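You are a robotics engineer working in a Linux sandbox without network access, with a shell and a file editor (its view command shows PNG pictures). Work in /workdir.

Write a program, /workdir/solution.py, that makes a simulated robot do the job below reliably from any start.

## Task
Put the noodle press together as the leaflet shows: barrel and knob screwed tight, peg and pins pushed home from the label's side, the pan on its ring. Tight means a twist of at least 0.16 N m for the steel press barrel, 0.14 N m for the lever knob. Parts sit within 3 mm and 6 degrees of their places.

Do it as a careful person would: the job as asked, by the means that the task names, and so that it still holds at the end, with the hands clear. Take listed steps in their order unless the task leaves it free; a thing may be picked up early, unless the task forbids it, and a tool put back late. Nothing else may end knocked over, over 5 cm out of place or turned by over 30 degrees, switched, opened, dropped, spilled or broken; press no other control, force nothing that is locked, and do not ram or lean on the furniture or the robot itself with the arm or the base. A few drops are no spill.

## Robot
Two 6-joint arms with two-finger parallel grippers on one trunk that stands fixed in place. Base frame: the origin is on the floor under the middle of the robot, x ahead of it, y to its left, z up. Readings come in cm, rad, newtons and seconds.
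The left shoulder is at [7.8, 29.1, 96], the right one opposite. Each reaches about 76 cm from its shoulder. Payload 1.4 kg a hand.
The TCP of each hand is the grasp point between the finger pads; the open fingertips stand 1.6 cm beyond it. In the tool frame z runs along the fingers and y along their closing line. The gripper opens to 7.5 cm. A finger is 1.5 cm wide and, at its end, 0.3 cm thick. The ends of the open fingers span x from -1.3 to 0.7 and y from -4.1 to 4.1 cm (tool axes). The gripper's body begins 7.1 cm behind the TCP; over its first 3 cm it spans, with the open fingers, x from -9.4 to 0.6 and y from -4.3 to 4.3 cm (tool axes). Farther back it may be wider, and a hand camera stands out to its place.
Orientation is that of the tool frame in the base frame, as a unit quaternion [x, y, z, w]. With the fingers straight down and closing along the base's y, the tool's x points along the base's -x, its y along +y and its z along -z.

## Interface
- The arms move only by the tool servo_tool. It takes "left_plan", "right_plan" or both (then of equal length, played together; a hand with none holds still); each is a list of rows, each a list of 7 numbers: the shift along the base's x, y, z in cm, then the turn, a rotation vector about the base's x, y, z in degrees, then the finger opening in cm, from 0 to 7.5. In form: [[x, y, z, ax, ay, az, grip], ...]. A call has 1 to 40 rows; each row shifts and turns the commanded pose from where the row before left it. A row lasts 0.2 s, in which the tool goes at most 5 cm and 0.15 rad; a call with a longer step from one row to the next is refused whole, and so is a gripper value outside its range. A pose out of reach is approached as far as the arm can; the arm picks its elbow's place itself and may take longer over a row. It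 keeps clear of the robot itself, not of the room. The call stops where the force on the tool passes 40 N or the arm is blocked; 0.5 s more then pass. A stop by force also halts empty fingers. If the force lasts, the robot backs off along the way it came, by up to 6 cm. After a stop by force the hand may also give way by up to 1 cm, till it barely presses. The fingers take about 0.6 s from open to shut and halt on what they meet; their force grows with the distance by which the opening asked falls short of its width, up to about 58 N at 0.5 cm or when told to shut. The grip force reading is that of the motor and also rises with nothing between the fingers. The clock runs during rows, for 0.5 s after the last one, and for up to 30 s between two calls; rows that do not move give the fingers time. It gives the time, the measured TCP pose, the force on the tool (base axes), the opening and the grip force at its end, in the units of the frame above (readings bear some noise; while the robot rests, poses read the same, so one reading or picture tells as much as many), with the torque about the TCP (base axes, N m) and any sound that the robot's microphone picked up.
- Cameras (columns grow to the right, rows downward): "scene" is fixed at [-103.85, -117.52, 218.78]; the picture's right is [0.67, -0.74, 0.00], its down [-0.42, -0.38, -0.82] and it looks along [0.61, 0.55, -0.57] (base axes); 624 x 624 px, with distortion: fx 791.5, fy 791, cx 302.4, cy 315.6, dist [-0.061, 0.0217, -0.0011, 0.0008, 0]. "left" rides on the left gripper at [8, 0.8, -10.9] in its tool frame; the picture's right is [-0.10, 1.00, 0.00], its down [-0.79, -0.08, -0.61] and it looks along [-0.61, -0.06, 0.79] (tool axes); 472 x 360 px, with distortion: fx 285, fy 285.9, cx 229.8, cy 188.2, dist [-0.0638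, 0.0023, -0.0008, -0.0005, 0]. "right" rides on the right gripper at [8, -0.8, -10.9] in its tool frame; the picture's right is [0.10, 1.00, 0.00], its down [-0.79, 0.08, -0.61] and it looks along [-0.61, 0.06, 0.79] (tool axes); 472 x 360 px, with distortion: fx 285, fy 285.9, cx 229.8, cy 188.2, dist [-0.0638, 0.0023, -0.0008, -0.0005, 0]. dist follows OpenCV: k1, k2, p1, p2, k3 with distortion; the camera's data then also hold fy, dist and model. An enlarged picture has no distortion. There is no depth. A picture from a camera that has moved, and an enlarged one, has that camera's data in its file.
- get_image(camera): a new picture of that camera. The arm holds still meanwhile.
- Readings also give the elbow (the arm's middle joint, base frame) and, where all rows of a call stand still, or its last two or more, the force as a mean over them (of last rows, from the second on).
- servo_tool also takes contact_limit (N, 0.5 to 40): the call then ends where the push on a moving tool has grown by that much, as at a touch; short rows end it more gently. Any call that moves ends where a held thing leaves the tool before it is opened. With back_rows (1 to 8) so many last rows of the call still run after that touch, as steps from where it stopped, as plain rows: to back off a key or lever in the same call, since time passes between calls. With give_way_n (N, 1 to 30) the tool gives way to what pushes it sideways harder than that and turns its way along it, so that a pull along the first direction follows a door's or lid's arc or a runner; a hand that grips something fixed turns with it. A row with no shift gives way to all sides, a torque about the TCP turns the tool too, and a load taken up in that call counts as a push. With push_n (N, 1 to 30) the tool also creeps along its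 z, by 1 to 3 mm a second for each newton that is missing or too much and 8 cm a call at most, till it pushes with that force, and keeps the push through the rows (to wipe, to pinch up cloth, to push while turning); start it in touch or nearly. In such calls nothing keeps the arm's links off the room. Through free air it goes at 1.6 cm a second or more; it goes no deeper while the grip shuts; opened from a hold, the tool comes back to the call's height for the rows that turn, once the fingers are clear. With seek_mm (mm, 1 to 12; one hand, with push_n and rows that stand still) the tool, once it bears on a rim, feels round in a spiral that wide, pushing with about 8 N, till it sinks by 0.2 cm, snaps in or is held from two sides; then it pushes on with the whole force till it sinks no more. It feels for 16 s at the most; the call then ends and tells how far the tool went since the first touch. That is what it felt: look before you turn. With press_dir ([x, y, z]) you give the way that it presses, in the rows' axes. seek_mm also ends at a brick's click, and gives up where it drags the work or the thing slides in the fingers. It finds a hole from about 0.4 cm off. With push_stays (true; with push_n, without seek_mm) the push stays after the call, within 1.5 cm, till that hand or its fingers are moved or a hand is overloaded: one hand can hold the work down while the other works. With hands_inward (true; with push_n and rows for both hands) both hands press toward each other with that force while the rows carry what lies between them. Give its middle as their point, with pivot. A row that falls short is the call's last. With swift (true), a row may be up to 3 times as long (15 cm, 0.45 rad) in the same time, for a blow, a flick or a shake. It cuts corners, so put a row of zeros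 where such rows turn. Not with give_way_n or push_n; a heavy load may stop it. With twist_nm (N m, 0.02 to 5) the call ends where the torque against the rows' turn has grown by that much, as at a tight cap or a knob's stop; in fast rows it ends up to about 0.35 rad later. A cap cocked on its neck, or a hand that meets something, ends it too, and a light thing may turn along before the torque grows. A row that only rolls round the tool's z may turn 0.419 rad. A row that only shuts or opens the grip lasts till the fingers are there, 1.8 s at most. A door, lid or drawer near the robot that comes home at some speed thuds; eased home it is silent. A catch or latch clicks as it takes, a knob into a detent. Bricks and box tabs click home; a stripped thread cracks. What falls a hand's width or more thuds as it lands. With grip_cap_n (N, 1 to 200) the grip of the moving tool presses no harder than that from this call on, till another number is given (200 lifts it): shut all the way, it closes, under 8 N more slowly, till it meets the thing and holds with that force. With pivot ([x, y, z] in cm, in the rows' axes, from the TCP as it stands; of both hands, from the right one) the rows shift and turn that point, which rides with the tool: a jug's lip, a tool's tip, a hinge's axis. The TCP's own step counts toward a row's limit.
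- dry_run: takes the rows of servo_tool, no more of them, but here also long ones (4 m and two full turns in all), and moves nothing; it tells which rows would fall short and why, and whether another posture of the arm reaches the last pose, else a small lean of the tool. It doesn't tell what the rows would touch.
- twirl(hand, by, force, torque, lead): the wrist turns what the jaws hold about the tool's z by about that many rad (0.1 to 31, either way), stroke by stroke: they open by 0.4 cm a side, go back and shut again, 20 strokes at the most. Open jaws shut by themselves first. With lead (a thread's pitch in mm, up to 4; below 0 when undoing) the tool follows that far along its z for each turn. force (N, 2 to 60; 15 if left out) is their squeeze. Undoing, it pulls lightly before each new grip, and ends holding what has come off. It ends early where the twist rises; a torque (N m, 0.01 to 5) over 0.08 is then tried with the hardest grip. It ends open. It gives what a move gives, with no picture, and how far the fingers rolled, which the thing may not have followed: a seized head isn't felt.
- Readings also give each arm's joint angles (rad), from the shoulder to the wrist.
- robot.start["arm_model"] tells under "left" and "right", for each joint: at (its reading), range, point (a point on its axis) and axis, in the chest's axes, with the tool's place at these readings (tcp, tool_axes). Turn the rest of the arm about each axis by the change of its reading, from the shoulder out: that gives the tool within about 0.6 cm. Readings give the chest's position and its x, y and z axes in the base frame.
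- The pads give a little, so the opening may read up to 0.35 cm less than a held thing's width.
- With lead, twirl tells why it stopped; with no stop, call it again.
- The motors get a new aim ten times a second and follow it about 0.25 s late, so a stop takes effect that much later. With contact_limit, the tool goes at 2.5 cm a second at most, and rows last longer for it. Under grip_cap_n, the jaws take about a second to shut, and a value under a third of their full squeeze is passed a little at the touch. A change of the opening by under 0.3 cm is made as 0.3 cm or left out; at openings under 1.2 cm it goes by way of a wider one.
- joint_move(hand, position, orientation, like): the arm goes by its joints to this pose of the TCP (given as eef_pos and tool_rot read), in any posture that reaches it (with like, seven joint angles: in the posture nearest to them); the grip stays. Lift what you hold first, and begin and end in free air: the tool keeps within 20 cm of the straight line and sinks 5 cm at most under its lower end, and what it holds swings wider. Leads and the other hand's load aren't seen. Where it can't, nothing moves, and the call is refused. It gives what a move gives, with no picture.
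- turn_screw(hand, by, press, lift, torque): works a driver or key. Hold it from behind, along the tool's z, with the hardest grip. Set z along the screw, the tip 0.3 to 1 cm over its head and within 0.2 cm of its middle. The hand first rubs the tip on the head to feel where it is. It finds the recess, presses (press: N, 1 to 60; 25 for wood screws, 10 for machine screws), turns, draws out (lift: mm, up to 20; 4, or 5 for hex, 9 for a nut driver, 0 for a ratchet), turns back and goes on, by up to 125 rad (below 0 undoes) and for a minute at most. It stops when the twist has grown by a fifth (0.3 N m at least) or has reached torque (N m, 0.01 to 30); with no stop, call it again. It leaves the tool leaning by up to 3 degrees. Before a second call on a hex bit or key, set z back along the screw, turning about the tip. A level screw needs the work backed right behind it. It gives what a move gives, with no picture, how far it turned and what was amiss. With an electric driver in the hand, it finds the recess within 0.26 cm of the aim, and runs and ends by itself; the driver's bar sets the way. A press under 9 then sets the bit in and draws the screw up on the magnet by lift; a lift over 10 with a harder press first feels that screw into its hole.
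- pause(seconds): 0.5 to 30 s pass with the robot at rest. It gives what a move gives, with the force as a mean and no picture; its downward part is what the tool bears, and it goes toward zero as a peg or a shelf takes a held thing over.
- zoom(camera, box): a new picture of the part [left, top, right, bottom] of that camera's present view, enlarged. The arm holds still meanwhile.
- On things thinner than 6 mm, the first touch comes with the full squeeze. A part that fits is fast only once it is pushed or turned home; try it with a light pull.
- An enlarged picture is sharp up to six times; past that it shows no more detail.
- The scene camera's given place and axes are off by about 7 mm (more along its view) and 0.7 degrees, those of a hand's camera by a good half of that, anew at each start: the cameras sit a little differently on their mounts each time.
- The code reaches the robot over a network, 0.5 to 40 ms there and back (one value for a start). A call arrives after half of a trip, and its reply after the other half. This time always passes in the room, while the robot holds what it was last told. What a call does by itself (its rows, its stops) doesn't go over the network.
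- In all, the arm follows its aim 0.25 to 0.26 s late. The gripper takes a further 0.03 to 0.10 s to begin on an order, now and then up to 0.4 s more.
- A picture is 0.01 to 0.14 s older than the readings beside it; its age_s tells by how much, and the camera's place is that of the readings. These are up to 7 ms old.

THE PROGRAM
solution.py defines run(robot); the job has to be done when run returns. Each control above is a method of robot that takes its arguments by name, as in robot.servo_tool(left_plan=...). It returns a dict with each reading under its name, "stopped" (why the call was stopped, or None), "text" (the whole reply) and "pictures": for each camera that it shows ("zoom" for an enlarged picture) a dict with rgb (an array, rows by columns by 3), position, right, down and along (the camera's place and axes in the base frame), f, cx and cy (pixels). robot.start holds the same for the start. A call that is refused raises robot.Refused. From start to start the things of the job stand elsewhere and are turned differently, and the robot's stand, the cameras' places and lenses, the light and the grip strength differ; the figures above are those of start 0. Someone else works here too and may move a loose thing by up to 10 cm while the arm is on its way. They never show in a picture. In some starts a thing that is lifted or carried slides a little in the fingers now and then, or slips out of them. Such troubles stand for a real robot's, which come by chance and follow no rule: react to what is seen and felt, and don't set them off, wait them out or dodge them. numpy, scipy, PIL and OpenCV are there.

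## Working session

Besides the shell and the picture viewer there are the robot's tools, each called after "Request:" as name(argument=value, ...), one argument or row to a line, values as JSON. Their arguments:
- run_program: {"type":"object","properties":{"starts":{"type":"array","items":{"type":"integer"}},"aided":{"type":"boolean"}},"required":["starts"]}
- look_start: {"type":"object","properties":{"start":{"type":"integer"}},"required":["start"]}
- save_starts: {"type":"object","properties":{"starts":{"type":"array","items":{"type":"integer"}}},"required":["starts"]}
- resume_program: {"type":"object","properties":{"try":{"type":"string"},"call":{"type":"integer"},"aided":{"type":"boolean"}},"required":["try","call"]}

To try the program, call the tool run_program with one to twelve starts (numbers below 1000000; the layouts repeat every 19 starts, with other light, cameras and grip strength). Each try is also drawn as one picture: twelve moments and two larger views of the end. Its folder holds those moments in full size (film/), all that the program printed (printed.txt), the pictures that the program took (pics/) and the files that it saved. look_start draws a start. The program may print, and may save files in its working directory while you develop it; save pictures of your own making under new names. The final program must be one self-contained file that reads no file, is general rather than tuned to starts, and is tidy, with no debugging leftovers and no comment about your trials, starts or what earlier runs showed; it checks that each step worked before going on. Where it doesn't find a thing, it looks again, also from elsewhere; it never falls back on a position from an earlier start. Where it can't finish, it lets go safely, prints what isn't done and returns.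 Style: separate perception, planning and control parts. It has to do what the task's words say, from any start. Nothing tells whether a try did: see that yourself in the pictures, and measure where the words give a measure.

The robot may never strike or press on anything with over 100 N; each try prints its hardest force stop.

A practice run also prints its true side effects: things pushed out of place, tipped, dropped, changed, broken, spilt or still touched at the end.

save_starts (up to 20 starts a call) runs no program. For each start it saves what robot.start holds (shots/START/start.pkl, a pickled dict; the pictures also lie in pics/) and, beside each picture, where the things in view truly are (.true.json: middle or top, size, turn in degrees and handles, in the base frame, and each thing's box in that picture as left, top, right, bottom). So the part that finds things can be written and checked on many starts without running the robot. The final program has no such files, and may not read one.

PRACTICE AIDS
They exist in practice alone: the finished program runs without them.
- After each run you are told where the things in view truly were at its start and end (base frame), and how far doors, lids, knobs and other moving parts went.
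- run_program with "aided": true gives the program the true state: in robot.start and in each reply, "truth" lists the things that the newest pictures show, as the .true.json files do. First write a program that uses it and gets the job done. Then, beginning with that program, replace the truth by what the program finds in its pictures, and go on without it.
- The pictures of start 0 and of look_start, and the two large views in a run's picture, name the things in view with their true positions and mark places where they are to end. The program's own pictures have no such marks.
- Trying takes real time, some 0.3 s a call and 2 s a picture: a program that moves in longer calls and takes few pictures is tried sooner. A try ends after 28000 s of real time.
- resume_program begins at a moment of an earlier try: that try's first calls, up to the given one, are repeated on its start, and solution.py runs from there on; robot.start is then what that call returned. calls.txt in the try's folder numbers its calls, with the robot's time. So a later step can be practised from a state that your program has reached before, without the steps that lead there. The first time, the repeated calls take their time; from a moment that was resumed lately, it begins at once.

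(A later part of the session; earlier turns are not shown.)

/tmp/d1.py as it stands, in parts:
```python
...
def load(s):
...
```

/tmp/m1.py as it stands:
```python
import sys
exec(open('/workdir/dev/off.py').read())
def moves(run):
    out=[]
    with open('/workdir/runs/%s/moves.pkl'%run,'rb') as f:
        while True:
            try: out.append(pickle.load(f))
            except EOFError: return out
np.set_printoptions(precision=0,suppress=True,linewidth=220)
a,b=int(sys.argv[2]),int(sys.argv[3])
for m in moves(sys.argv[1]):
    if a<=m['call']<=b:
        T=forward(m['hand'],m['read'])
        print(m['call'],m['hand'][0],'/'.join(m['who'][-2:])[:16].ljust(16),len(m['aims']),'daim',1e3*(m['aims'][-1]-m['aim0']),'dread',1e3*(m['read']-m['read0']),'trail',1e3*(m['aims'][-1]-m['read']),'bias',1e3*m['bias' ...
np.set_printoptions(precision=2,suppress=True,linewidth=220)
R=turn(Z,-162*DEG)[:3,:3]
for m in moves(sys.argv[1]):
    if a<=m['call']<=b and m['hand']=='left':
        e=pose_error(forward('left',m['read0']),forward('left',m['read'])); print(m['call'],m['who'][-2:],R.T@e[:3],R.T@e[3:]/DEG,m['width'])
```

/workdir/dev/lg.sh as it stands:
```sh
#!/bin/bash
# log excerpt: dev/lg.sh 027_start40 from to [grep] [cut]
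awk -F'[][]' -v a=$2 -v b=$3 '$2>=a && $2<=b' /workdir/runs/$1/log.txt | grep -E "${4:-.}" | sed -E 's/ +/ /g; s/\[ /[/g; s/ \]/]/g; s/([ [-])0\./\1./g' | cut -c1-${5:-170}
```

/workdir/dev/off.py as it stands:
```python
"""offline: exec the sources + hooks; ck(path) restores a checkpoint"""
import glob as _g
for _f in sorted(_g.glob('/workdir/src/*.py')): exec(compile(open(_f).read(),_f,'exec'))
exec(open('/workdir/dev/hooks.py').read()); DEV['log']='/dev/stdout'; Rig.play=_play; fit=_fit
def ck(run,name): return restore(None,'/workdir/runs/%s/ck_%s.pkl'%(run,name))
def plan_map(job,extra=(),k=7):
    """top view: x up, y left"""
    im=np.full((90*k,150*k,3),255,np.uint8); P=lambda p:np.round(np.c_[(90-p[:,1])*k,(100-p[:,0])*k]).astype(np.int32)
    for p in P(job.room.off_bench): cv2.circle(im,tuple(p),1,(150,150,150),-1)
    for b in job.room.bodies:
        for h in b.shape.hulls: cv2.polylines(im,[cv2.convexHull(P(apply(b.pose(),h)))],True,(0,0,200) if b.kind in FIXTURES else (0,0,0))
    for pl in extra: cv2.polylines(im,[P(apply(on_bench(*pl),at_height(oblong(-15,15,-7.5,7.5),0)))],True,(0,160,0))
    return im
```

```bash
cd /workdir && python3 /tmp/m1.py 027_start40 858 861 | tail -3 | cut -c1-200; python3 /tmp/m1.py 027_start56 1152 1154 | tail -2 | cut -c1-200; python3 /tmp/m1.py 027_start54 934 936 | tail -2 | cut -c1-200;  python3 /tmp/m1.py 027_start42 930 932 | tail -2 | cut -c1-200; dev/lg.sh 027_start54 1304 1714 "miss|push|insp|grip|TROU|fetch" 110; echo;  dev/lg.sh 027_start42 1266 1560 "miss|push|insp|grip|TROU|fetch" 110 | head -24; tail -12 runs/027_start42/log.txt | cut -c1-150 | head -3
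```

```text
861 l stroke/press     27 daim [  120.   267.  -243.     3.    43. -1241.] dread [  107.   249.  -223.    12.    34. -1227.] trail [  3.  22. -27. -12.  17. -49.] bias [-14. -10.  -7.   0.  -2. -33.] 
860 ['glide', 'follow'] [ 0.31  0.06 -0.87] [1.   2.99 0.63] 3.0
861 ['stroke', 'press'] [-0.44  0.33 -0.37] [ -0.68   0.73 -76.43] 3.0
1153 ['glide', 'follow'] [ 0.06 -0.07 -0.92] [ 0.21  1.15 -0.23] 3.0
1154 ['stroke', 'press'] [-0.47 -0.03 -0.26] [ -0.14   1.06 -74.15] 3.0
935 ['glide', 'follow'] [-0.1   0.08 -1.39] [-1.45  0.13 -1.22] 3.06
936 ['stroke', 'press'] [-0.22 -0.15  0.15] [  0.65  -3.33 -75.4 ] 3.06
931 ['glide', 'follow'] [-0.07  0.03 -1.08] [0.47 0.29 1.05] 3.07
932 ['stroke', 'press'] [ 0.03 -0.49 -0.09] [  0.96  -1.22 -76.43] 3.07
[1313] fetch pan left 1.45 [. .64 -.77]
[1321] grip pan left 1.56 [.13 .05 -.01 . -.01 -.02]
[1337] miss [-.03 -.22 .03] [-1.53 .99 -.75]
[1343] miss [-.04 -.25 -.07] [-1.36 .26 -.06]
[1347] miss [.03 .29 -.09] [.44 .68 -.26]
[1348] push .0 at [-.03 .11 .2] [.47 -.64 .37] F [.94 -1.45 4.1]
[1354] inspect pan .76 [.07 -.26 .42] [-5.08 .3 -1.01]
[1357] inspect pan .72 [.12 -.2 .34] [-4.67 -.17 -1.15]
[1357] TROUBLE the pan is off its seat
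[1363] inspect pan .74 [.33 -.27 .31] [-2.08 -.79 -1.01]
[1366] inspect pan .72 [.26 -.23 .47] [-3.36 1.86 -1.12]
[1369] grip pan left 1.53 [-.06 -.1 .05 .01 . -.]
[1379] miss [.37 -.05 -.03] [2. -1.12 .58]
[1385] miss [-.12 -.09 -.02] [.65 .31 -.49]
[1392] miss [.2 -.02 -.07] [-1.45 -1.45 -.75]
[1393] push .0 at [-.26 .15 .5] [2.86 1.76 1.21] F [-1.22 .16 3.3]
[1394] push 3.0 at [-.25 .07 .4] [3.99 1.83 1.89] F [-.46 -.13 7.1]
[1395] push 5.5 at [-.23 .02 .4] [4.99 1.91 2.2] F [-1.51 .72 10.7]
[1396] push 8.0 at [-.21 -.18 .03] [4.84 1.93 2.52] F [-1.95 .37 16.51]
[1402] inspect pan .7 [-.11 .39 .3] [-1.54 -.07 3.01]
[1405] inspect pan .71 [-.1 .31 .34] [-2.03 -.09 3.05]
[1405] TROUBLE the pan is off its seat
[1411] inspect pan .75 [-.12 .32 .25] [-1.05 .05 2.99]
[1414] inspect pan .72 [.08 .31 .39] [-3.02 -.48 2.36]
[1417] grip pan left 1.56 [.08 -. .09 . . -.]
[1421] miss [.19 -.19 .13] [-1.39 .42 .17]
[1431] miss [-.18 -.02 -.01] [-.61 .42 .46]
[1441] miss [-.1 -.16 -.01] [-.43 -.03 .98]
[1442] push .0 at [-.21 .16 .3] [1.55 -.06 -.67] F [3.04 2.26 2.89]
[1448] inspect pan .69 [-.55 -.18 .35] [-3.65 -1.15 -.21]
[1451] inspect pan .7 [-.49 -.15 .28] [-3.72 .87 -.47]
[1451] TROUBLE the pan is off its seat
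[1457] inspect pan .7 [-.38 -.12 .3] [-3.96 -.26 -.05]
[1460] inspect pan .68 [-.23 -.18 .34] [-4.53 -.54 -.21]
[1463] grip pan left 1.53 [-.06 -.04 -. .01 . -.]
[1468] miss [.23 -.18 -.09] [-1.1 -.25 -.42]
[1476] miss [. .09 -.1] [.36 -.06 -.44]
[1477] push .0 at [-.42 .31 .63] [.95 .48 .98] F [-.09 -1.58 2.6]
[1484] miss [.19 .05 .53] [3.4 -.27 -.5]
[1494] miss [-.37 -.12 -.53] [-3.89 -.46 -1.02]
[1500] miss [.07 -.24 -.15] [-1.79 .42 .51]
[1501] push .0 at [-.25 .23 .62] [3.01 -.34 -.04] F [3.48 2.28 5.2]
[1513] miss [-.03 .09 .03] [-1.08 1.12 1.34]
[1523] miss [.04 -.01 -.03] [-.44 1.84 1.06]
[1533] miss [.07 -.03 -.04] [-.41 1.16 1.65]
[1534] push .0 at [. .26 .34] [1.75 -.99 -1.81] F [.92 1.25 3.5]
[1535] push 2.2 at [.01 .21 .28] [2.44 -.94 -2.05] F [2.64 2.62 6.1]
[1541] inspect pan .73 [.21 .17 .39] [-2.48 .24 -1.87]
[1544] inspect pan .72 [.29 -.05 .4] [-2.7 .27 -1.52]
[1544] TROUBLE the pan is off its seat
[1550] inspect pan .76 [.2 .18 .51] [-3.92 .89 -1.62]
[1553] inspect pan .75 [.21 .35 .41] [-1.98 .33 -1.43]
[1556] grip pan left 1.53 [-.14 -.03 .01 -. -. -.]
[1567] miss [.05 -.27 .] [-2.07 -.66 .04]
[1577] miss [-.04 -.06 .08] [-1.67 -.2 -.54]
[1587] miss [-.06 -.04 .08] [-1.62 -.38 -.64]
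[1588] push .0 at [.04 -.12 .35] [2.28 .08 1.1] F [2.07 -.62 8.79]
[1589] push 2.2 at [.08 -.31 -.13] [1.29 -.43 1.32] F [2.37 -2.36 10.18]
[1595] inspect pan .7 [-.09 .06 .41] [-5.32 .83 1.49]
[1598] inspect pan .69 [.05 .38 .34] [-1.3 .67 1.4]
[1598] TROUBLE the pan is off its seat
[1604] inspect pan .71 [.11 .05 .38] [-5.13 .46 2.17]
[1607] inspect pan .77 [.17 .07 .35] [-2.37 .34 2.25]
[1611] grip pan left 1.53 [-.02 -.02 .05 -. -. -.]
[1615] miss [.2 -.32 -.02] [-1. .37 -.29]
[1625] miss [-. .03 .15] [-.83 .75 .59]
[1626] push .0 at [-.11 .29 .42] [2.58 -.89 -.06] F [1.83 1.12 3.]
[1637] miss [.02 .08 .03] [1.78 .94 -.26]
[1647] miss [.11 -.02 -.05] [1.68 -.42 -.01]
[1654] miss [.08 -.05 -.14] [-.19 -1.05 -.52]
[1655] push .0 at [-.08 .34 .42] [1.97 1.3 .7] F [.89 1.47 4.2]
[1656] push 2.6 at [-.02 .2 .36] [3.46 1.26 .91] F [3.12 3.06 6.71]
[1657] push 4.9 at [.02 .2 .36] [4.76 .9 1.04] F [2.87 1.87 10.41]
[1658] push 7.2 at [.04 .14 .37] [6.02 .76 1.09] F [2.79 3.61 11.81]
[1659] push 9.5 at [.06 .04 .19] [6.11 .11 .89] F [2.7 5.04 20.51]
[1665] inspect pan .67 [.43 .48 .32] [-2.05 -.74 1.21]
[1668] inspect pan .71 [.32 .59 .3] [-1.33 -1.19 1.6]
[1668] TROUBLE the pan is off its seat
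[1674] inspect pan .75 [.25 .48 .5] [-4.08 -.65 1.35]
[1677] inspect pan .76 [.38 .6 .45] [-2.89 -.06 1.39]
[1680] grip pan left 1.5 [.09 .01 -.01 .01 -.01 -.]
[1691] miss [.08 -.51 .02] [-3.74 .07 -.01]
[1698] miss [.18 -.17 -.07] [-.42 -.7 .38]
[1704] miss [-.24 .13 -.04] [-.22 .01 -.41]
[1705] push .0 at [-.02 .25 .26] [1.24 .09 .33] F [5.06 -1.66 3.37]
[1711] inspect pan .76 [.01 .25 .42] [-2.45 -.12 .3]
[1714] inspect pan .73 [-.07 .14 .39] [-4.27 .64 .31]

[1277] miss [-.07 -.32 .22] [.38 -.69 -.52]
[1287] miss [-.02 -.33 .2] [.32 -1.23 -.64]
[1297] miss [.06 .03 .22] [.01 -1.48 -.62]
[1298] push .0 at [-.07 .26 .19] [.82 1.1 .84] F [-.59 -1.58 5.11]
[1304] inspect pan .58 [-.22 .22 .32] [2.22 -2.76 1.08]
[1307] inspect pan .54 [-.25 .23 .27] [1.87 -2.49 1.03]
[1307] TROUBLE the pan is off its seat
[1313] inspect pan .67 [-.17 .15 .1] [.45 -.47 .84]
[1316] inspect pan .72 [.01 .11 .15] [.12 -.33 .84]
[1322] grip pan left 1.55 [.04 .09 -.02 . . -.]
[1332] miss [.45 -.06 -.22] [.51 -1.09 -.83]
[1342] miss [.06 -.13 -.17] [1.36 -.39 -.59]
[1352] miss [-.01 .09 .06] [1.41 -.74 -.02]
[1353] push .0 at [.2 .24 .22] [-.55 .1 .06] F [.77 -1.37 2.69]
[1359] inspect pan .72 [.3 .05 .45] [-3.47 -.53 .4]
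[1362] inspect pan .65 [.61 .06 .44] [-3.56 -1.17 .39]
[1362] TROUBLE the pan is off its seat
[1368] inspect pan .72 [.5 .12 .43] [-3.4 .17 .75]
[1371] inspect pan .68 [.13 .04 .48] [-3.92 1.42 .89]
[1374] grip pan left 1.55 [-.01 .07 .14 . . -.]
[1385] miss [-.26 -.5 -.09] [-3.39 .8 -.29]
[1394] miss [.04 .06 .02] [-1.87 .85 .06]
[1401] miss [-. -. .04] [-1.22 .69 .24]
[1402] push .0 at [-.14 .16 .2] [1.99 -.49 -.07] F [1.24 -.68 2.]
[1557] CHECKPOINT pan real 3281 s
[1558] Traceback (most recent call last):
  File "solution.py", line 2797, in run
```

```bash
cd /workdir && python3 -c "
import cv2,numpy as np
a=cv2.imread('runs/027_start54/fit_1714_pan.jpg');b=cv2.imread('runs/027_start54/fit_1704_pan.jpg')
cv2.imwrite('/tmp/v.png',cv2.resize(np.vstack([a,b]),None,fx=1.5,fy=1.5,interpolation=cv2.INTER_CUBIC))"; grep -n "pan" src/a_geometry.py src/c*.py src/d_room.py; grep -h -o '"name": "small noodle pan"[^}]*}' shots/3/pics/*scene*.true.json | head -2; ls start0 start0/pics; python3 - <<'E'
import json,glob
for f in glob.glob('/workdir/shots/3/pics/*scene*true.json'):
    d=json.load(open(f)); d=d['things'] if isinstance(d,dict) else d
    for t in d:
        if 'pan' in t['name'] or 'stand' in t['name']: print(t)
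E
```

```text
src/a_geometry.py:289:    "pan": Shape().lathe([(4.3, 0), (4.9, 1.2), (5.2, 4)], [0, 2]).box(-0.7, 0.7, -12.3, -5.2, 2.6, 4),
src/c2_finder.py:9:          "leaflet": ["grey"], "pin": ["red", "steel"], "pan": ["yellow", "steel"]}
src/c2_finder.py:20:    "pan": [-Z, Z],
src/d_room.py:8:INVENTORY = ("leaflet", "pan", "lever", "block", "rest", "upright", "upright", "plunger", "head", "die", "knob",
"name": "small noodle pan", "centre": [48.6, 65.1, 76.0], "size": [10.4, 17.4, 4.0], "yaw": 111.0, "tilt": 0, "foot_top_z": [74.0, 78.0], "box": [31, 441, 140, 509]}
start0:
pics

start0/pics:
000_left.json
000_left.png
000_right.json
000_right.png
000_scene.json
000_scene.png
{'name': 'noodle press stand', 'centre': [55.5, 28.0, 83.9], 'size': [30.0, 15.0, 19.9], 'yaw': -90.0, 'tilt': 0, 'foot_top_z': [74.0, 93.9], 'box': [125, 240, 279, 390]}
{'name': 'small noodle pan', 'centre': [48.6, 65.1, 76.0], 'size': [10.4, 17.4, 4.0], 'yaw': 111.0, 'tilt': 0, 'foot_top_z': [74.0, 78.0], 'box': [31, 441, 140, 509]}
```

View /tmp/v.png

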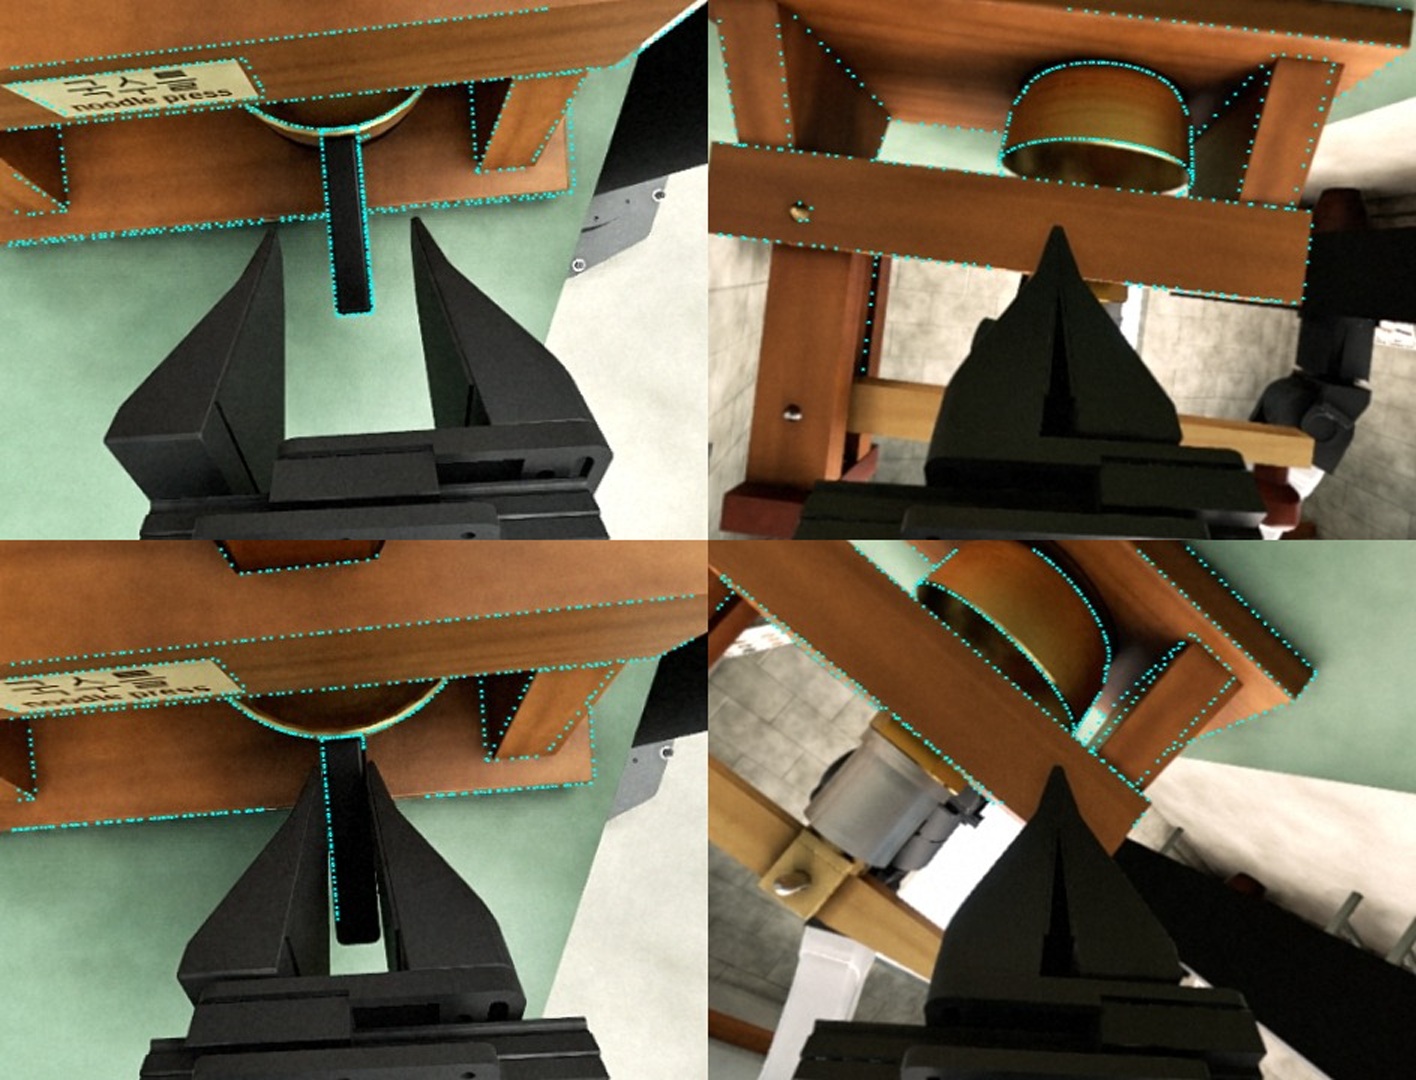

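```bash
cd /workdir && dev/lg.sh 027_start44 683 745 . 150; echo; dev/lg.sh 027_start56 984 1083 . 150 | grep -v measure; echo; dev/lg.sh 027_start55 65 252 . 140 | grep -v "^\[65\] \[("
```

```text
[683] measure [(0.7, 376), (0.68, 154), (0.69, 72)] stand [-.05 -.02 .01 -. . .] part [-.02 .08 -.02 . -. .] slack [-.07 .03 -.01 -. -. -.] guides [.0
[683] inspect fork pin .69 [-.02 .08 -.02] [.16 -. .07]
[683] CHECKPOINT fork pin real 1424 s
[685] refind head .69 284 [-.06 .04 .]
[687] pull head right [-.03 .08 -.35] [-11.4 -3.1 6.8]
[688] pull head right [-1. -.03 -1.88] [5. 2.3 -1.9]
[691] refind head .0 132 [. . .]
[691] refind head .0 88 [. . .]
[691] TROUBLE the head is not where it was
[692] search ['head'] 3
[709] found [('pin', array([49.87, 29.72, -2.85]), np.float64(1.0)), ('head', array([73.93, -9.1 , .38]), np.float64(1.0))]
[711] refind head .62 284 [.06 -.11 -.01]
[713] pull head right [-.06 .1 -.06] [-11.3 -1.3 6.]
[714] pull head right [-.98 .05 -1.58] [5.5 1.8 -1.1]
[717] refind head .0 88 [. . .]
[717] refind head .0 131 [. . .]
[717] TROUBLE the head is not where it was
[718] search ['head'] 3
[733] found [('pin', array([49.87, 29.72, -2.85]), np.float64(1.0)), ('head', array([73.77, -9.3 , .36]), np.float64(1.0))]
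[735] refind head .69 291 [-.04 .03 .01]
[739] pull head right [-.18 -.09 -.27] [-2.4 -1.1 6.5]
[740] pull head right [-.94 -.03 -1.81] [6.2 2.5 -1.6]
[743] refind head .0 147 [. . .]
[743] refind head .0 145 [. . .]
[743] TROUBLE the head is not where it was
[744] search ['head'] 3

[984] inspect fork pin .65 [.01 .09 .01] [-.11 -. .46]
[984] CHECKPOINT fork pin real 1832 s
[986] refind head .73 219 [-.01 -. -.]
[989] pull head right [-.12 -.14 -.3] [-5.9 -1.9 5.5]
[990] pull head right [-1.25 .02 -1.83] [5.8 2.1 -1.6]
[993] refind head .0 43 [. . .]
[993] refind head .0 24 [. . .]
[993] TROUBLE the head is not where it was
[994] search ['head'] 3
[1010] found [('pin', array([36.86, 23.81, -2.8]), np.float64(1.0)), ('head', array([72.81, -9.68, 1.33]), np.float64(1.0))]
[1012] refind head .7 227 [.06 .01 -.01]
[1016] pull head right [-.19 -.03 -.32] [-8. -.8 6.7]
[1017] pull head right [-1.23 -.01 -1.86] [6.2 2. -1.4]
[1020] refind head .0 29 [. . .]
[1020] refind head .0 26 [. . .]
[1020] TROUBLE the head is not where it was
[1021] search ['head'] 3
[1036] found [('pin', array([36.86, 23.81, -2.8]), np.float64(1.0)), ('head', array([72.88, -9.81, 1.32]), np.float64(1.0))]
[1038] refind head .69 219 [.02 .11 .]
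[1040] pull head right [-.1 .14 -.29] [.9 -.2 6.7]
[1041] pull head right [.3 -.12 -.06] [4.3 1.6 2.]
[1044] refind head .74 253 [2.24 1.09 -.16]
[1044] relay head right [51. 5. 1.58] 4.94 .0
[1046] refind head .72 198 [-.05 -.09 -.]
[1052] grip head right 4.08 [-.03 .01 -.2 -.01 . -.01]
[1055] hold head .74 .06 [-. .04 -. -. -. .] down [.5 .01 .87]
[1064] refind head .72 182 [-.06 -.02 -.01]
[1064] fetch head block left 2.36 [. -.77 -.64]
[1067] refind head .77 165 [.4 -.22 -.]
[1073] grip head left 4.1 [.03 -.1 .07 -.01 . -.]
[1074] line up head block .91
[1079] SLID head .66 1.68 [.46 .05 .47 .01 .23 -.01] down [.76 .01 .65]
[1079] line up head block .97
[1083] hold head .63 .12 [-.03 -.03 .1 . -. .01] down [.89 -.01 .45]
[1083] TROUBLE the stand is not where it was

[65] calibrated [.6 .72 .7 .68 .63 .69 .65 .58 .71 .5 .6 .62]
[65] CHECKPOINT cal real 271 s
[65] route [51.02 7.01 -1.84] 19 ['lever', 'die']
[65] relay lever left [37.5 59. -1.05] 3.32 .0
[67] refind lever .81 274 [.09 -.15 .]
[71] grip lever left 1.73 [.1 .04 .12 .01 -.01 -.]
[74] hold lever .8 .33 [.09 .04 .15 .01 .01 -.] down [-.17 -.01 .99]
[80] refind lever .8 182 [.52 .33 -.]
[80] route [51.02 7.01 -1.84] 19 ['die']
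[80] relay die right [45. -47.5 -.47] 4.17 .0
[82] refind die .71 221 [-.24 -.13 -.01]
[86] grip die right 4.78 [-.1 -.03 -.04 . . .01]
[89] !! ['heard: thud'] stopped in row 19 (right hand): the held thing left the tool; the commanded pose is now the measured one
[89] TROUBLE stopped in row 19 (right hand): the held thing left the tool; the commanded pose is now the measured one
[90] search ['die'] 3
[99] found [('barrel', array([37.78, 40.27, .]), np.float64(1.0)), ('die', array([57.71, -49.16, .38]), np.float64(-1.0))]
[99] route [51.02 7.01 -1.84] 19 []
[101] refind stand .64 320 [.09 -.03 -.]
[107] grip stand left 3.59 [.82 -.25 2.21 -.01 -.02 .02]
[109] drag lag [.54 .75 .32 .02 . .] 3.65 .69 [.2 .26 .01 . .01 .03]
[111] !! ["left hand out of reach, approached as far as the arm can: row 1 (row 1: the arm can't take that pose from this posture; short by 
[113] refind stand .6 326 [.34 -.24 -.]
[113] route [49.13 10.25 -2.04] 16 []
[115] refind stand .64 336 [-.12 .04 -.]
[121] grip stand left 3.59 [1.35 -.49 3.65 -.03 -.03 .]
[123] drag lag [-.75 1.72 .33 .08 .08 .] 3.65 .68 [-.56 .67 -.07 . . .07]
[125] !! ["left hand out of reach, approached as far as the arm can: row 1 (row 1: the arm can't take that pose from this posture; short by 
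[127] refind stand .62 361 [.32 -.21 .01]
[127] route [48.79 11.65 -2.09] 14 []
[130] refind stand .75 343 [-.5 -.27 -.02]
[136] grip stand left 1.78 [.14 -.3 1.46 -.09 .04 -.01]
[138] drag lag [-.29 .01 .39 -.08 .1 .] 1.84 .73 [-1.5 -1.16 -. . .01 .05]
[140] !! ["left hand out of reach, approached as far as the arm can: row 1 (row 1: the arm can't take that pose from this posture; short by 
[142] refind stand .7 374 [.04 -.12 -.02]
[142] route [46.85 15.98 -2.35] 11 []
[144] refind stand .73 295 [-.05 .19 .01]
[150] grip stand left 1.84 [1.26 .63 3.56 .01 .04 .01]
[152] drag lag [1.37 .88 .02 . .09 .04] 1.92 .72 [-.82 -.31 .16 -.02 -.01 .07]
[154] !! ["left hand out of reach, approached as far as the arm can: row 1 (row 1: the arm can't take that pose from this posture; short by 
[156] refind stand .7 274 [-.02 -.19 .]
[156] route [43.81 19.64 -2.58] 7 []
[158] refind stand .77 262 [-.14 .2 -.]
[164] grip stand left 1.81 [1.62 .52 3.38 -.01 .09 -.01]
[166] drag lag [. .26 -.02 -.03 .2 .01] 1.89 .4 [-.66 .21 .38 -.04 . .04]
[170] refind stand .36 262 [-.04 -.41 .]
[170] refind stand .59 236 [-2.62 -1.84 .02]
[170] route [42.14 20.18 -2.61] 6 []
[172] refind stand .66 288 [.45 .52 -.]
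[178] grip stand left 1.81 [1.83 .51 3.39 -.01 .09 -.02]
[180] drag lag [.57 .88 -.08 .03 .18 -.02] 1.97 .32 [.22 .31 .6 -.04 .02 .12]
[182] !! ["left hand out of reach, approached as far as the arm can: row 1 (row 1: the arm can't take that pose from this posture; short by 
[184] refind stand .27 387 [-.2 .02 .02]
[184] refind stand .62 369 [-2.13 -1.74 .06]
[184] route [42.24 21.19 -2.58] 6 []
[186] refind stand .7 293 [-.05 .2 .]
[191] !! [] stopped in row 3 (left hand): the force on the tool passed its limit at 40 N (the readings are from after the stop); the command
[191] TROUBLE stopped in row 3 (left hand): the force on the tool passed its limit at 40 N (the readings are from after the stop); the comma
[192] route [42.19 21.39 -2.58] 5 []
[194] refind stand .66 299 [-.18 .24 .01]
[200] grip stand left .0 [1.27 .38 -2.29 .03 -.01 .]
[202] TROUBLE missed the stand
[203] route [42. 21.63 -2.57] 5 []
[205] refind stand .72 309 [.2 -.41 -.01]
[211] grip stand left 1.81 [.04 .02 .75 -.01 -.01 .01]
[213] drag lag [.27 1.01 .12 .04 -.03 -.05] 1.84 .7 [.68 .56 .04 . -. .03]
[215] drag lag [.5 .52 .01 .01 -.04 -.01] 1.81 .7 [.59 .25 .09 . .01 -.02]
[218] !! ['left hand out of reach, approached as far as the arm can: row 6 (row 6: joint 4 at its end (1 is at the shoulder); short by 1.0 c
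[219] refind stand .73 291 [-.16 -.15 -.01]
[219] CHECKPOINT stand real 484 s
[221] refind die .59 185 [.11 -.36 .01]
[226] pull die right [-.1 -.1 -.06] [-5.5 1.2 6.8]
[227] pull die right [-3.1 .89 -1.62] [5.3 -2.1 -1.8]
[230] refind die .0 39 [. . .]
[230] refind die .0 21 [. . .]
[230] TROUBLE the die is not where it was
[231] search ['die'] 3
[240] found [('barrel', array([37.75, 40.24, .]), np.float64(1.0)), ('die', array([54.92, -47.6 , -.25]), np.float64(-1.0))]
[242] refind die .46 196 [.26 -.07 .01]
[247] pull die right [-.28 .22 .19] [-6.9 2.9 8.]
[248] pull die right [-.1 -.54 .33] [4.7 -2.9 3.2]
[251] refind die .01 82 [. . .]
[251] refind die .0 45 [. . .]
[251] TROUBLE the die is not where it was
[252] search ['die'] 3
```

```bash
cd /workdir && grep -h "out of reach" runs/027_start*/log.txt | cut -c1-420 | sed -n '1p;$p'; grep -c "out of reach" runs/027_start*/log.txt | tr '\n' ' '; echo; dev/lg.sh 027_start54 557 628 . 135 | grep -v measure; echo; dev/lg.sh 027_start56 502 576 . 135 | grep -v measure
```

```text
[1448] !! ["right hand out of reach, approached as far as the arm can: row 1 (row 1: the arm can't take that pose from this posture; short by 1.8 cm and 0.122 rad)"] None
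[218] !! ['left hand out of reach, approached as far as the arm can: row 6 (row 6: joint 4 at its end (1 is at the shoulder); short by 1.0 cm and 0.017 rad)'] None
runs/027_start38/log.txt:0 runs/027_start39/log.txt:0 runs/027_start40/log.txt:0 runs/027_start42/log.txt:3 runs/027_start44/log.txt:0 runs/027_start45/log.txt:0 runs/027_start46/log.txt:100 runs/027_start49/log.txt:2 runs/027_start51/log.txt:0 runs/027_start54/log.txt:0 runs/027_start55/log.txt:6 runs/027_start56/log.txt:0 
[558] refind pin .76 50 [.08 -.29 .06]
[564] grip pin left 1.47 [.19 .08 .38 -. -. -.]
[565] line up pivot pin .72
[570] SLID pin .69 1.29 [-.28 -. .48 .01 .16 .01] down [.69 -.44 .58]
[570] line up pivot pin .84
[574] hold pin .66 .61 [-.01 -.05 .12 .01 -.08 .] down [.76 -.46 .46]
[584] miss [.12 .04 -.04] [.75 .36 .31]
[591] miss [.02 -.04 .08] [.66 .42 -.03]
[594] backer [(0.71, 136), (0.0, 0), (0.0, 0), (0.0, 0), (0.71, 358), (0.77, 116), (0.0, 0), (0.8, 35)] [-.08 .04 .13 -.01 .01 -.01] [.
[597] drive .0 .0 at [-.15 -5.33 .28] [-.29 .48 -.22] F [-5.06 -2.76 .19] back [.11 .15 .21] F [4.52 1.46 2.01]
[598] drive .0 .0 at [-.44 -5.24 .18] [-.76 .75 .6] F [-4.75 -4.08 .89] back [.11 .15 .21] F [3.63 1.4 1.21]
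[599] drive 2.0 .0 at [-.54 -5.17 .08] [-.45 .42 .82] F [.67 -5.38 2.89] back [.42 -.23 .26] F [3.48 3.63 1.91]
[600] drive 4.0 .0 at [-.4 -5.11 .1] [-.41 .48 .79] F [-6.61 -7.74 -1.32] back [.5 -.33 .24] F [3.48 4.93 2.41]
[601] drive 6.0 .0 at [-.38 -5.04 .11] [-.38 .87 .35] F [1.77 -7.15 2.79] back [.57 -.41 .27] F [4.38 6.29 1.12]
[602] drive 8.0 -.26 at [-.38 -5.01 .15] [-.08 .3 .72] F [1.58 -9.67 2.29] back [.61 -.48 .29] F [3.38 7.8 1.52]
[603] drive 10.0 -.78 at [-.36 -4.97 .11] [-.03 .26 .64] F [.88 -10.57 1.58] back [.66 -.53 .29] F [2.34 8.67 2.02]
[604] drive 12.0 -1.51 at [-.35 -4.89 .05] [-.02 .26 .53] F [-4.67 -16.04 -1.63] back [.71 -.58 .33] F [2.05 10.31 .62]
[605] drive 14.0 -2.44 at [-.34 -4.86 .04] [-.11 .29 .46] F [-4.51 -17.19 -1.44] back [.72 -.63 .33] F [7.55 12.55 3.13]
[606] drive 16.0 -3.0 at [-.34 -4.81 .07] [-.23 .29 .77] F [-4.44 -20.91 -.54] back [.78 -.7 .33] F [5.49 13.85 2.03]
[607] drive 18.0 -3.0 at [-.37 -4.72 -.04] [-.01 .24 .56] F [2.91 -16.84 -.42] back [.83 -.79 .36] F [12.14 17.02 3.55]
[608] drive 20.0 -3.0 at [-.35 -4.69 -.11] [-.12 -.08 .76] F [-6.5 -22.21 -3.05] back [.88 -.88 .36] F [12.98 21.11 4.26]
[609] drive 22.0 -3.0 at [-.35 -4.6 -.] [-.06 .17 .69] F [-4.35 -23.54 -3.05] back [.97 -.96 .4] F [10.98 22.28 3.55]
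[610] drive 24.0 -3.0 at [-.34 -4.54 .04] [.08 .22 .61] F [-4.96 -25.24 -3.25] back [1.03 -1.04 .42] F [7. 21.57 2.55]
[611] drive 26.0 -3.0 at [-.31 -4.5 .02] [.06 .17 .55] F [-4.98 -26.32 -3.25] back [1.08 -1.1 .45] F [5.73 24.49 2.35]
[612] drive 28.0 -3.0 at [-.33 -4.46 .06] [.25 .05 .65] F [-5.4 -30.16 -2.66] back [1.15 -1.2 .47] F [4.25 25.11 2.05]
[613] drive 30.0 -3.0 at [-.29 -4.41 .07] [.24 .3 .44] F [-5.5 -33.26 -3.86] back [1.22 -1.28 .48] F [4.34 27.89 1.45]
[615] inserted pivot pin True short by 4.61
[617] !! ['heard: thud'] None
[622] inspect pivot pin .13 [-.08 -1.82 .03] [-.3 . -.41]
[625] inspect pivot pin .14 [-.46 -3.43 .24] [-.51 . -.8]
[628] inspect pivot pin .27 [-.29 -1.6 .47] [.35 -.03 -.47]
[628] TROUBLE the pivot pin is not in the press

[503] refind pin .65 94 [.03 -.04 .01]
[509] grip pin right 1.46 [.02 -.04 .12 . -. -.]
[512] hold pin .63 .58 [-.32 .07 .47 . .08 .01] down [.41 .01 .91]
[519] refind pin .52 107 [-.47 -.04 -.04]
[519] fetch pivot pin left 2.87 [. .17 -.98]
[522] refind pin .52 112 [.33 -.3 .07]
[527] grip pin left 1.46 [.11 -.12 -.01 -.01 . -.]
[528] line up pivot pin .68
[534] SLID pin .67 3.92 [-.23 -.02 .78 -. -.48 .01] down [-.09 .85 .52]
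[534] line up pivot pin .73
[538] hold pin .48 .35 [-.16 .02 .28 . -. -.01] down [-.53 .49 .69]
[545] miss [-.21 -.07 -.35] [-1.18 -.28 .97]
[551] miss [.05 .04 .] [-. .25 -.12]
[554] backer [(0.66, 143), (0.0, 0), (0.0, 0), (0.0, 0), (0.65, 337), (0.71, 133), (0.0, 0), (0.73, 37)] [-.15 -.06 -.1 -.01 -. -.] [.8
[556] drive .0 .0 at [-.01 -5.4 .13] [-.05 .06 -.21] F [-5.4 -2.97 1.] back [.03 .15 -.15] F [11.41 4.66 2.5]
[557] drive .0 .0 at [.04 -4.82 .13] [-.02 -.08 -.14] F [-5.72 -2.96 -.3] back [.03 .15 -.15] F [11.62 4.05 1.8]
[558] drive .0 .0 at [-. -4.64 .15] [-.1 -.1 .11] F [-3.68 -5.59 .9] back [.03 .15 -.15] F [11.22 4.73 2.9]
[559] drive 2.0 .0 at [.29 -3.75 .05] [.08 -.16 -.73] F [-5.35 -3.41 .2] back [.16 -.15 -.1] F [8.81 4.52 2.]
[560] drive 2.0 .0 at [.52 -2.65 .24] [.7 -.15 -1.08] F [-5.49 -2.62 -.1] back [.16 -.15 -.1] F [8.22 4.94 2.8]
[561] drive 2.0 .0 at [.92 -1.4 .45] [1.24 -.39 -1.65] F [-4.83 -2.85 -.2] back [.16 -.15 -.1] F [7.92 4.09 2.]
[563] inserted pivot pin True short by 1.32
[565] !! ['heard: thud'] None
[570] inspect pivot pin .21 [. 1.06 .01] [.04 -. -.04]
[573] inspect pivot pin .3 [.08 1.17 -.05] [.29 -.01 -.15]
[576] inspect pivot pin .22 [.01 1.26 -.01] [-.08 . -.13]
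[576] TROUBLE the pivot pin is not in the press
```

```bash
cd /workdir && cat > dev/stack.py <<'E'
import cv2,numpy as np,sys
# stack.py scale file... -> /tmp/v.png
k=float(sys.argv[1]); ims=[cv2.imread(f if f.startswith('/') else '/workdir/runs/'+f) for f in sys.argv[2:]]
W=max(i.shape[1] for i in ims)
cv2.imwrite('/tmp/v.png',cv2.resize(np.vstack([np.pad(i,((0,0),(0,W-i.shape[1]),(0,0))) for i in ims]),None,fx=k,fy=k,interpolation=cv2.INTER_CUBIC))
E
python3 dev/stack.py 1.5 027_start54/fit_0591_pin.jpg 027_start56/fit_0551_pin.jpg; dev/lg.sh 027_start56 729 826 . 100 | grep -v "measure\|backer"
```

```text
[730] refind pin .56 105 [-.05 .04 -.01]
[736] grip pin right 1.48 [-.04 .04 .1 -. .02 .]
[739] hold pin .68 .24 [-.12 .03 .08 -. .04 .01] down [.13 -.01 .99]
[747] refind pin .56 107 [.14 -.21 .04]
[747] fetch fork pin left 2.54 [. .64 -.77]
[750] refind pin .64 52 [-.06 .01 -.02]
[755] grip pin left 1.46 [-.03 .03 -.07 . . -.]
[756] line up fork pin .73
[762] SLID pin .56 2.41 [-.07 .05 -.25 .01 .37 .02] down [.57 -.47 .67]
[762] line up fork pin 1.24
[766] hold pin .39 .53 [.22 .01 -.4 -.02 -.04 -.01] down [.88 .03 .48]
[773] miss [.07 -.08 .06] [-1.47 .21 -.74]
[783] miss [.08 .03 .01] [-.11 -.76 -.6]
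[791] drive .0 .0 at [-.42 -5.13 .19] [.01 .29 -.33] F [4.77 -.02 -1.61] back [-.15 .13 .26] F [6.28
[792] drive .0 .0 at [.02 -4.45 .21] [. .05 -.13] F [-5.12 -2.73 1.91] back [-.15 .13 .26] F [7.34 3
[793] drive .0 .0 at [.09 -3.71 .26] [-.02 -.07 -.2] F [-4.33 -2.59 2.21] back [-.15 .13 .26] F [6.4
[794] drive .0 .0 at [.01 -3.12 .34] [.04 -.08 .08] F [-3.77 -3.11 3.51] back [-.15 .13 .26] F [6.96
[795] drive .0 .0 at [-.06 -2.65 .35] [.14 .19 .25] F [-4.66 -4.7 4.01] back [-.15 .13 .26] F [7.29 
[796] drive .0 .0 at [-.05 -2.23 .14] [.13 -.27 .3] F [-.15 -5.15 5.] back [-.15 .13 .26] F [7.03 4.
[797] drive .0 .0 at [-.02 -1.8 .32] [-.11 .11 .32] F [-4.1 -5.22 3.21] back [-.15 .14 .26] F [6.48 
[798] drive .0 .0 at [-.04 -1.64 -.02] [-.65 -.37 .67] F [.4 -4.82 5.1] back [-.15 .14 .25] F [6.03 
[799] drive 2.0 .0 at [-.04 -1.43 .01] [-.49 -.45 .62] F [1.04 -8.34 4.7] back [-.13 .06 .23] F [3.0
[800] drive 2.0 .0 at [-.03 -1.31 -.01] [-.45 -.81 .81] F [1.99 -8.37 4.6] back [-.13 .07 .23] F [2.
[801] drive 4.0 .0 at [-.05 -1.1 .01] [-.28 -.7 .59] F [1.07 -9.74 5.4] back [-.1 .02 .25] F [2.93 7
[802] drive 6.0 .0 at [-.09 -.78 .28] [.41 -.12 1.01] F [-4.84 -12.28 2.21] back [-.07 -.02 .27] F [
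[803] drive 6.0 .0 at [-.13 -.81 .2] [-.99 -.95 1.17] F [6.34 -11.63 1.69] back [-.08 -.01 .27] F [5
[804] drive 8.0 .0 at [-.1 -.73 .21] [-.8 -.88 .98] F [.82 -14. 7.5] back [-.06 -.07 .28] F [5.17 12
[805] drive 10.0 .0 at [-.1 -.7 .21] [-.76 -.72 .86] F [.65 -14.47 7.3] back [-.03 -.12 .25] F [7.14
[806] drive 12.0 .0 at [-.1 -.66 .28] [-.64 -.68 .84] F [.11 -17.15 6.1] back [. -.19 .25] F [6.16 1
[807] drive 14.0 .0 at [-.1 -.6 .29] [-.54 -.48 .63] F [1.59 -18.64 6.7] back [.03 -.22 .31] F [6.66
[808] drive 16.0 .0 at [-.12 -.52 .25] [-.43 -.9 1.02] F [1.62 -23. 8.2] back [.05 -.28 .32] F [6.29
[809] drive 18.0 .0 at [-.1 -.44 .26] [-.33 -.68 .72] F [1.05 -22.8 5.2] back [.08 -.32 .35] F [7.01
[810] drive 20.0 .0 at [-.09 -.32 .21] [-.22 -.98 1.02] F [-1.28 -26.32 6.1] back [.12 -.38 .37] F [
[811] drive 22.0 -.13 at [-.1 -.17 .18] [-.04 -.72 .8] F [-1.17 -28.38 7.1] back [.12 -.4 .34] F [4.
[813] inserted fork pin True short by .35
[815] !! ['heard: thud'] None
[820] inspect fork pin .27 [-.3 -.73 -.2] [-.09 . -.82]
[823] inspect fork pin .18 [-.41 -1.15 -.02] [.45 -. .55]
[826] inspect fork pin .22 [-.43 .28 -.35] [.71 -.01 -.23]
[826] TROUBLE the fork pin is not in the press
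```

View /tmp/v.png

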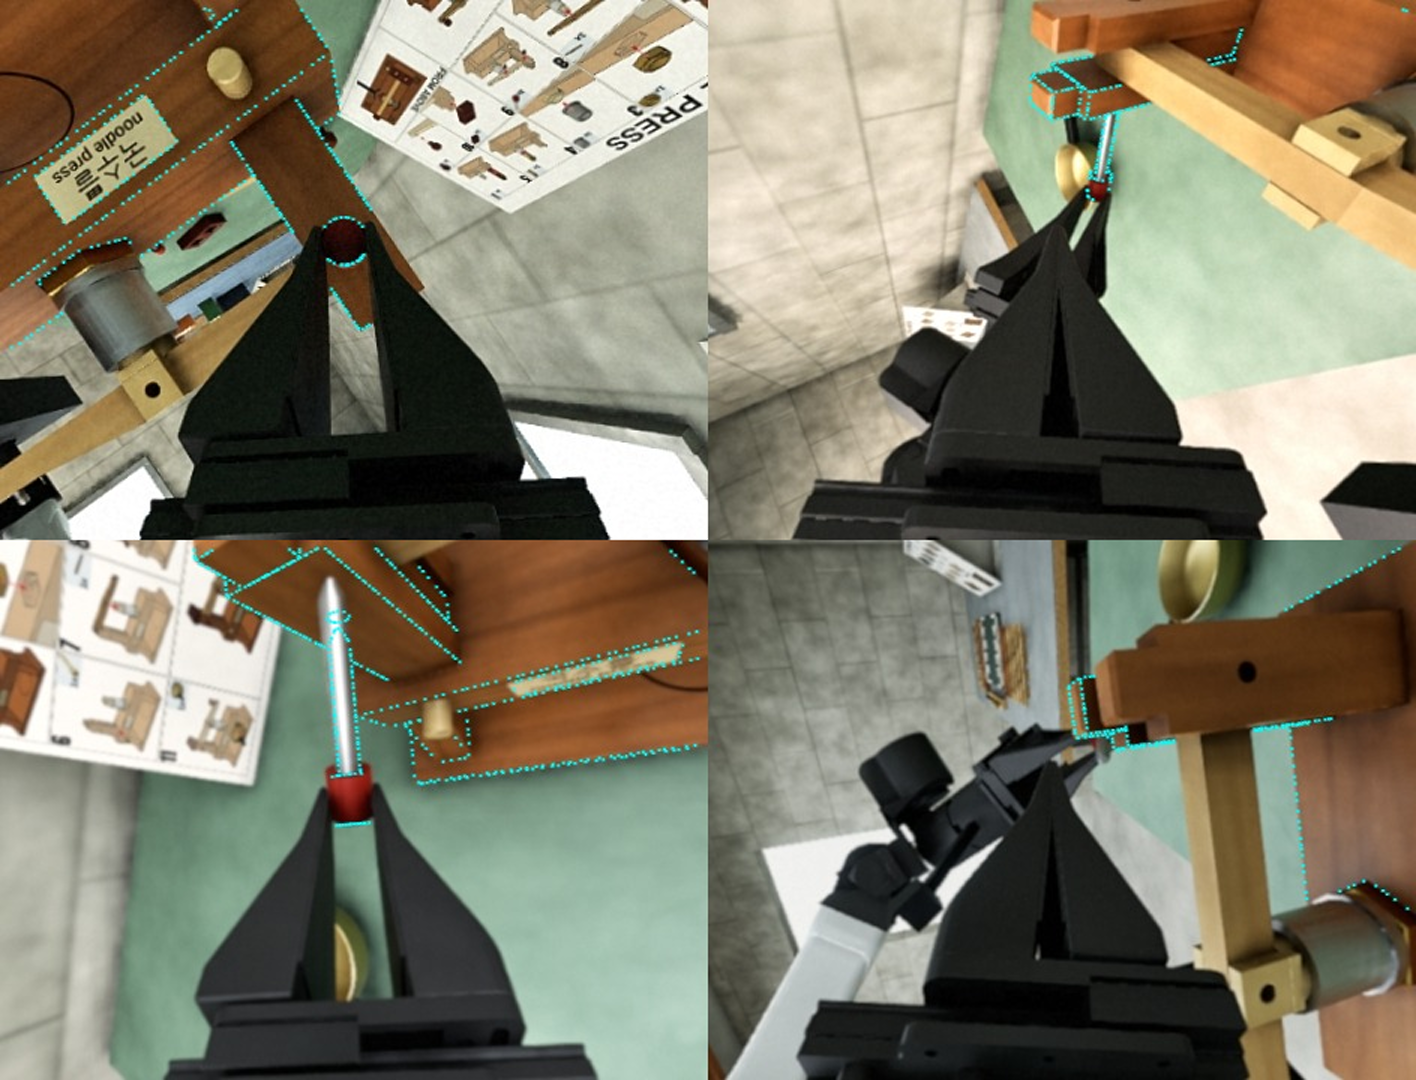

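```bash
cd /workdir && dev/lg.sh 027_start39 545 860 . 95 | grep -v "measure\|backer" | awk '/drive/{n++; if(n%3!=1) next} {print}' | head -60
```

```text
[546] refind peg .74 86 [-.31 -.05 -.01]
[546] fetch peg left 2.4 [. .77 -.64]
[550] refind peg .65 51 [.07 .25 -.01]
[555] grip peg left 1.46 [-.11 -.19 -.03 -.01 -. -.]
[556] line up peg .76
[562] SLID peg .76 .77 [-.25 -. .21 -. .08 -.] down [.76 .02 .65]
[570] miss [-. .05 .05] [.99 .51 .31]
[578] drive .0 .0 at [.15 -8.36 .1] [-.39 .24 .11] F [-4.7 -4.56 -1.15] back [.47 .53 -1.86] F 
[581] drive 4.0 .0 at [-.11 -8.24 -.06] [-.18 .16 .31] F [4.43 -4.75 .29] back [.72 -.19 -1.59]
[584] inserted peg False short by 8.4
[597] miss [.01 -.03 -.79] [-5.35 -.26 -.39]
[607] miss [.06 .17 -.04] [-.96 1.21 .58]
[617] miss [.02 .07 .01] [-.47 1.15 .98]
[626] drive .0 .0 at [-.02 -8.39 -.19] [-.26 -.1 .65] F [.74 -3.98 2.9] back [.64 .35 -1.46] F 
[629] drive 6.0 .0 at [.07 -8.18 -.06] [-.24 -.18 .42] F [.87 -8.51 -3.79] back [1.09 -.29 -1.3
[633] inserted peg False short by 8.42
[641] miss [-.01 .04 -.07] [-.7 -.03 -.28]
[649] drive .0 .0 at [.01 -8.4 .03] [-.45 .55 .13] F [-5.99 -2.92 -1.36] back [.57 .35 -1.33] F
[652] drive 4.0 .0 at [-.02 -8.28 -.11] [-.35 -. .48] F [5.2 -5.74 1.08] back [.93 -.23 -1.29] 
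[655] drive 10.0 -.24 at [-. -8.06 -.12] [-.14 -.32 .55] F [6.04 -10.97 -.12] back [1.09 -.47 -
[658] inserted peg False short by 8.37
[669] miss [.02 .08 -.44] [-3.2 -.17 -.41]
[679] miss [.05 .26 -.17] [-.75 .92 .52]
[689] miss [.03 .3 .12] [-.52 1.15 .56]
[698] drive .0 .0 at [-.1 -8.38 -.15] [-.3 .19 .59] F [1.06 -3.46 1.9] back [.62 .33 -1.45] F [
[701] drive 6.0 .0 at [-.06 -8.18 -.] [-.14 -.07 .37] F [1.39 -8.83 -3.78] back [1.02 -.31 -1.3
[704] drive 12.0 -.68 at [-.19 -7.98 -.15] [.13 -.12 .58] F [4.68 -13.98 -.69] back [1.17 -.54 
[708] inserted peg False short by 8.34
[716] miss [-.11 .15 .08] [.74 -.24 -.44]
[726] miss [-.03 -.04 -.17] [-.49 -.29 -.25]
[736] miss [.14 -.28 .12] [.33 -.07 -.32]
[744] drive .0 .0 at [.12 -8.18 .08] [-.24 -.45 .76] F [-6.16 -4.38 -1.35] back [.59 .41 -1.64]
[747] drive 4.0 .0 at [.13 -8.02 -.12] [-.4 -.57 .26] F [2.98 -6.88 -3.19] back [.88 -.17 -1.57
[750] drive 10.0 .0 at [.06 -7.81 -.12] [-.25 -.17 .34] F [-1.48 -14.24 -3.54] back [1.05 -.44 
[753] drive 16.0 -1.82 at [.07 -7.62 -.01] [-.04 -.26 .34] F [2.16 -16.94 -3.95] back [1.14 -.6
[756] drive 22.0 -3.0 at [-.12 -7.27 -.3] [.06 .38 .39] F [3.06 -23.07 -6.93] back [1.24 -.8 -1
[759] drive 28.0 -3.0 at [-.24 -7.04 -.25] [-.44 .79 -.12] F [-2.96 -30.54 -6.47] back [1.38 -1
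[761] !! [] stopped in row 2 (left hand): the arm was blocked; the commanded pose is now the me
[765] TROUBLE stopped in row 2 (left hand): the arm was blocked; the commanded pose is now the 
[772] inspect peg .08 [-. -10.55 .07] [.2 -. .11]
[775] inspect peg .06 [.04 -2.33 -.12] [.03 . .]
[778] inspect peg .06 [-.17 -13.7 .46] [.9 -. .49]
[778] TROUBLE the peg is not in the press
[779] search ['peg'] 3
[796] found [('barrel', array([38.26, 21.93, -2.75]), np.float64(1.0)), ('peg', array([45.31, 3
[796] fetch peg left 2.68 [. .5 -.87]
[798] refind peg .84 99 [-.09 -.33 -.06]
[804] grip peg left 1.46 [-.14 .19 -. .02 .02 -.01]
[805] line up peg .79
[809] hold peg .73 .53 [-.01 .01 -.26 . .03 -.] down [-.44 .5 .74]
[818] miss [-.09 -.44 .09] [.03 .03 .85]
[824] drive .0 .0 at [-.07 -8.07 -.54] [-1.69 -.13 .33] F [-2.85 -6.51 -1.58] back [-.04 .3 .14
[827] drive 6.0 .0 at [-.13 -7.85 -.66] [-1.45 -.15 .35] F [-4.49 -12.23 -3.45] back [.26 -.31 
[830] drive 12.0 -.67 at [-.1 -7.68 -.6] [-1.27 .1 .25] F [-4.2 -17.99 -3.63] back [.36 -.54 .2
[833] drive 18.0 -3.0 at [-.05 -7.48 -.55] [-.93 -.41 .48] F [1.39 -21.22 -6.33] back [.45 -.69
[836] drive 24.0 -3.0 at [-.08 -7.24 -.63] [-.87 -.36 .7] F [-4.33 -28.36 -5.8] back [.58 -.96 
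[839] drive 28.0 -3.0 at [-.36 -6.23 -.45] [-.7 .64 .33] F [-6.52 -29.18 -7.29] back [.7 -1.12 
[840] !! [] stopped in row 4 (left hand): the held thing left the tool; the commanded pose is n
[842] !! ['heard: thud, thud'] None
[846] TROUBLE stopped in row 4 (left hand): the held thing left the tool; the commanded pose is
```

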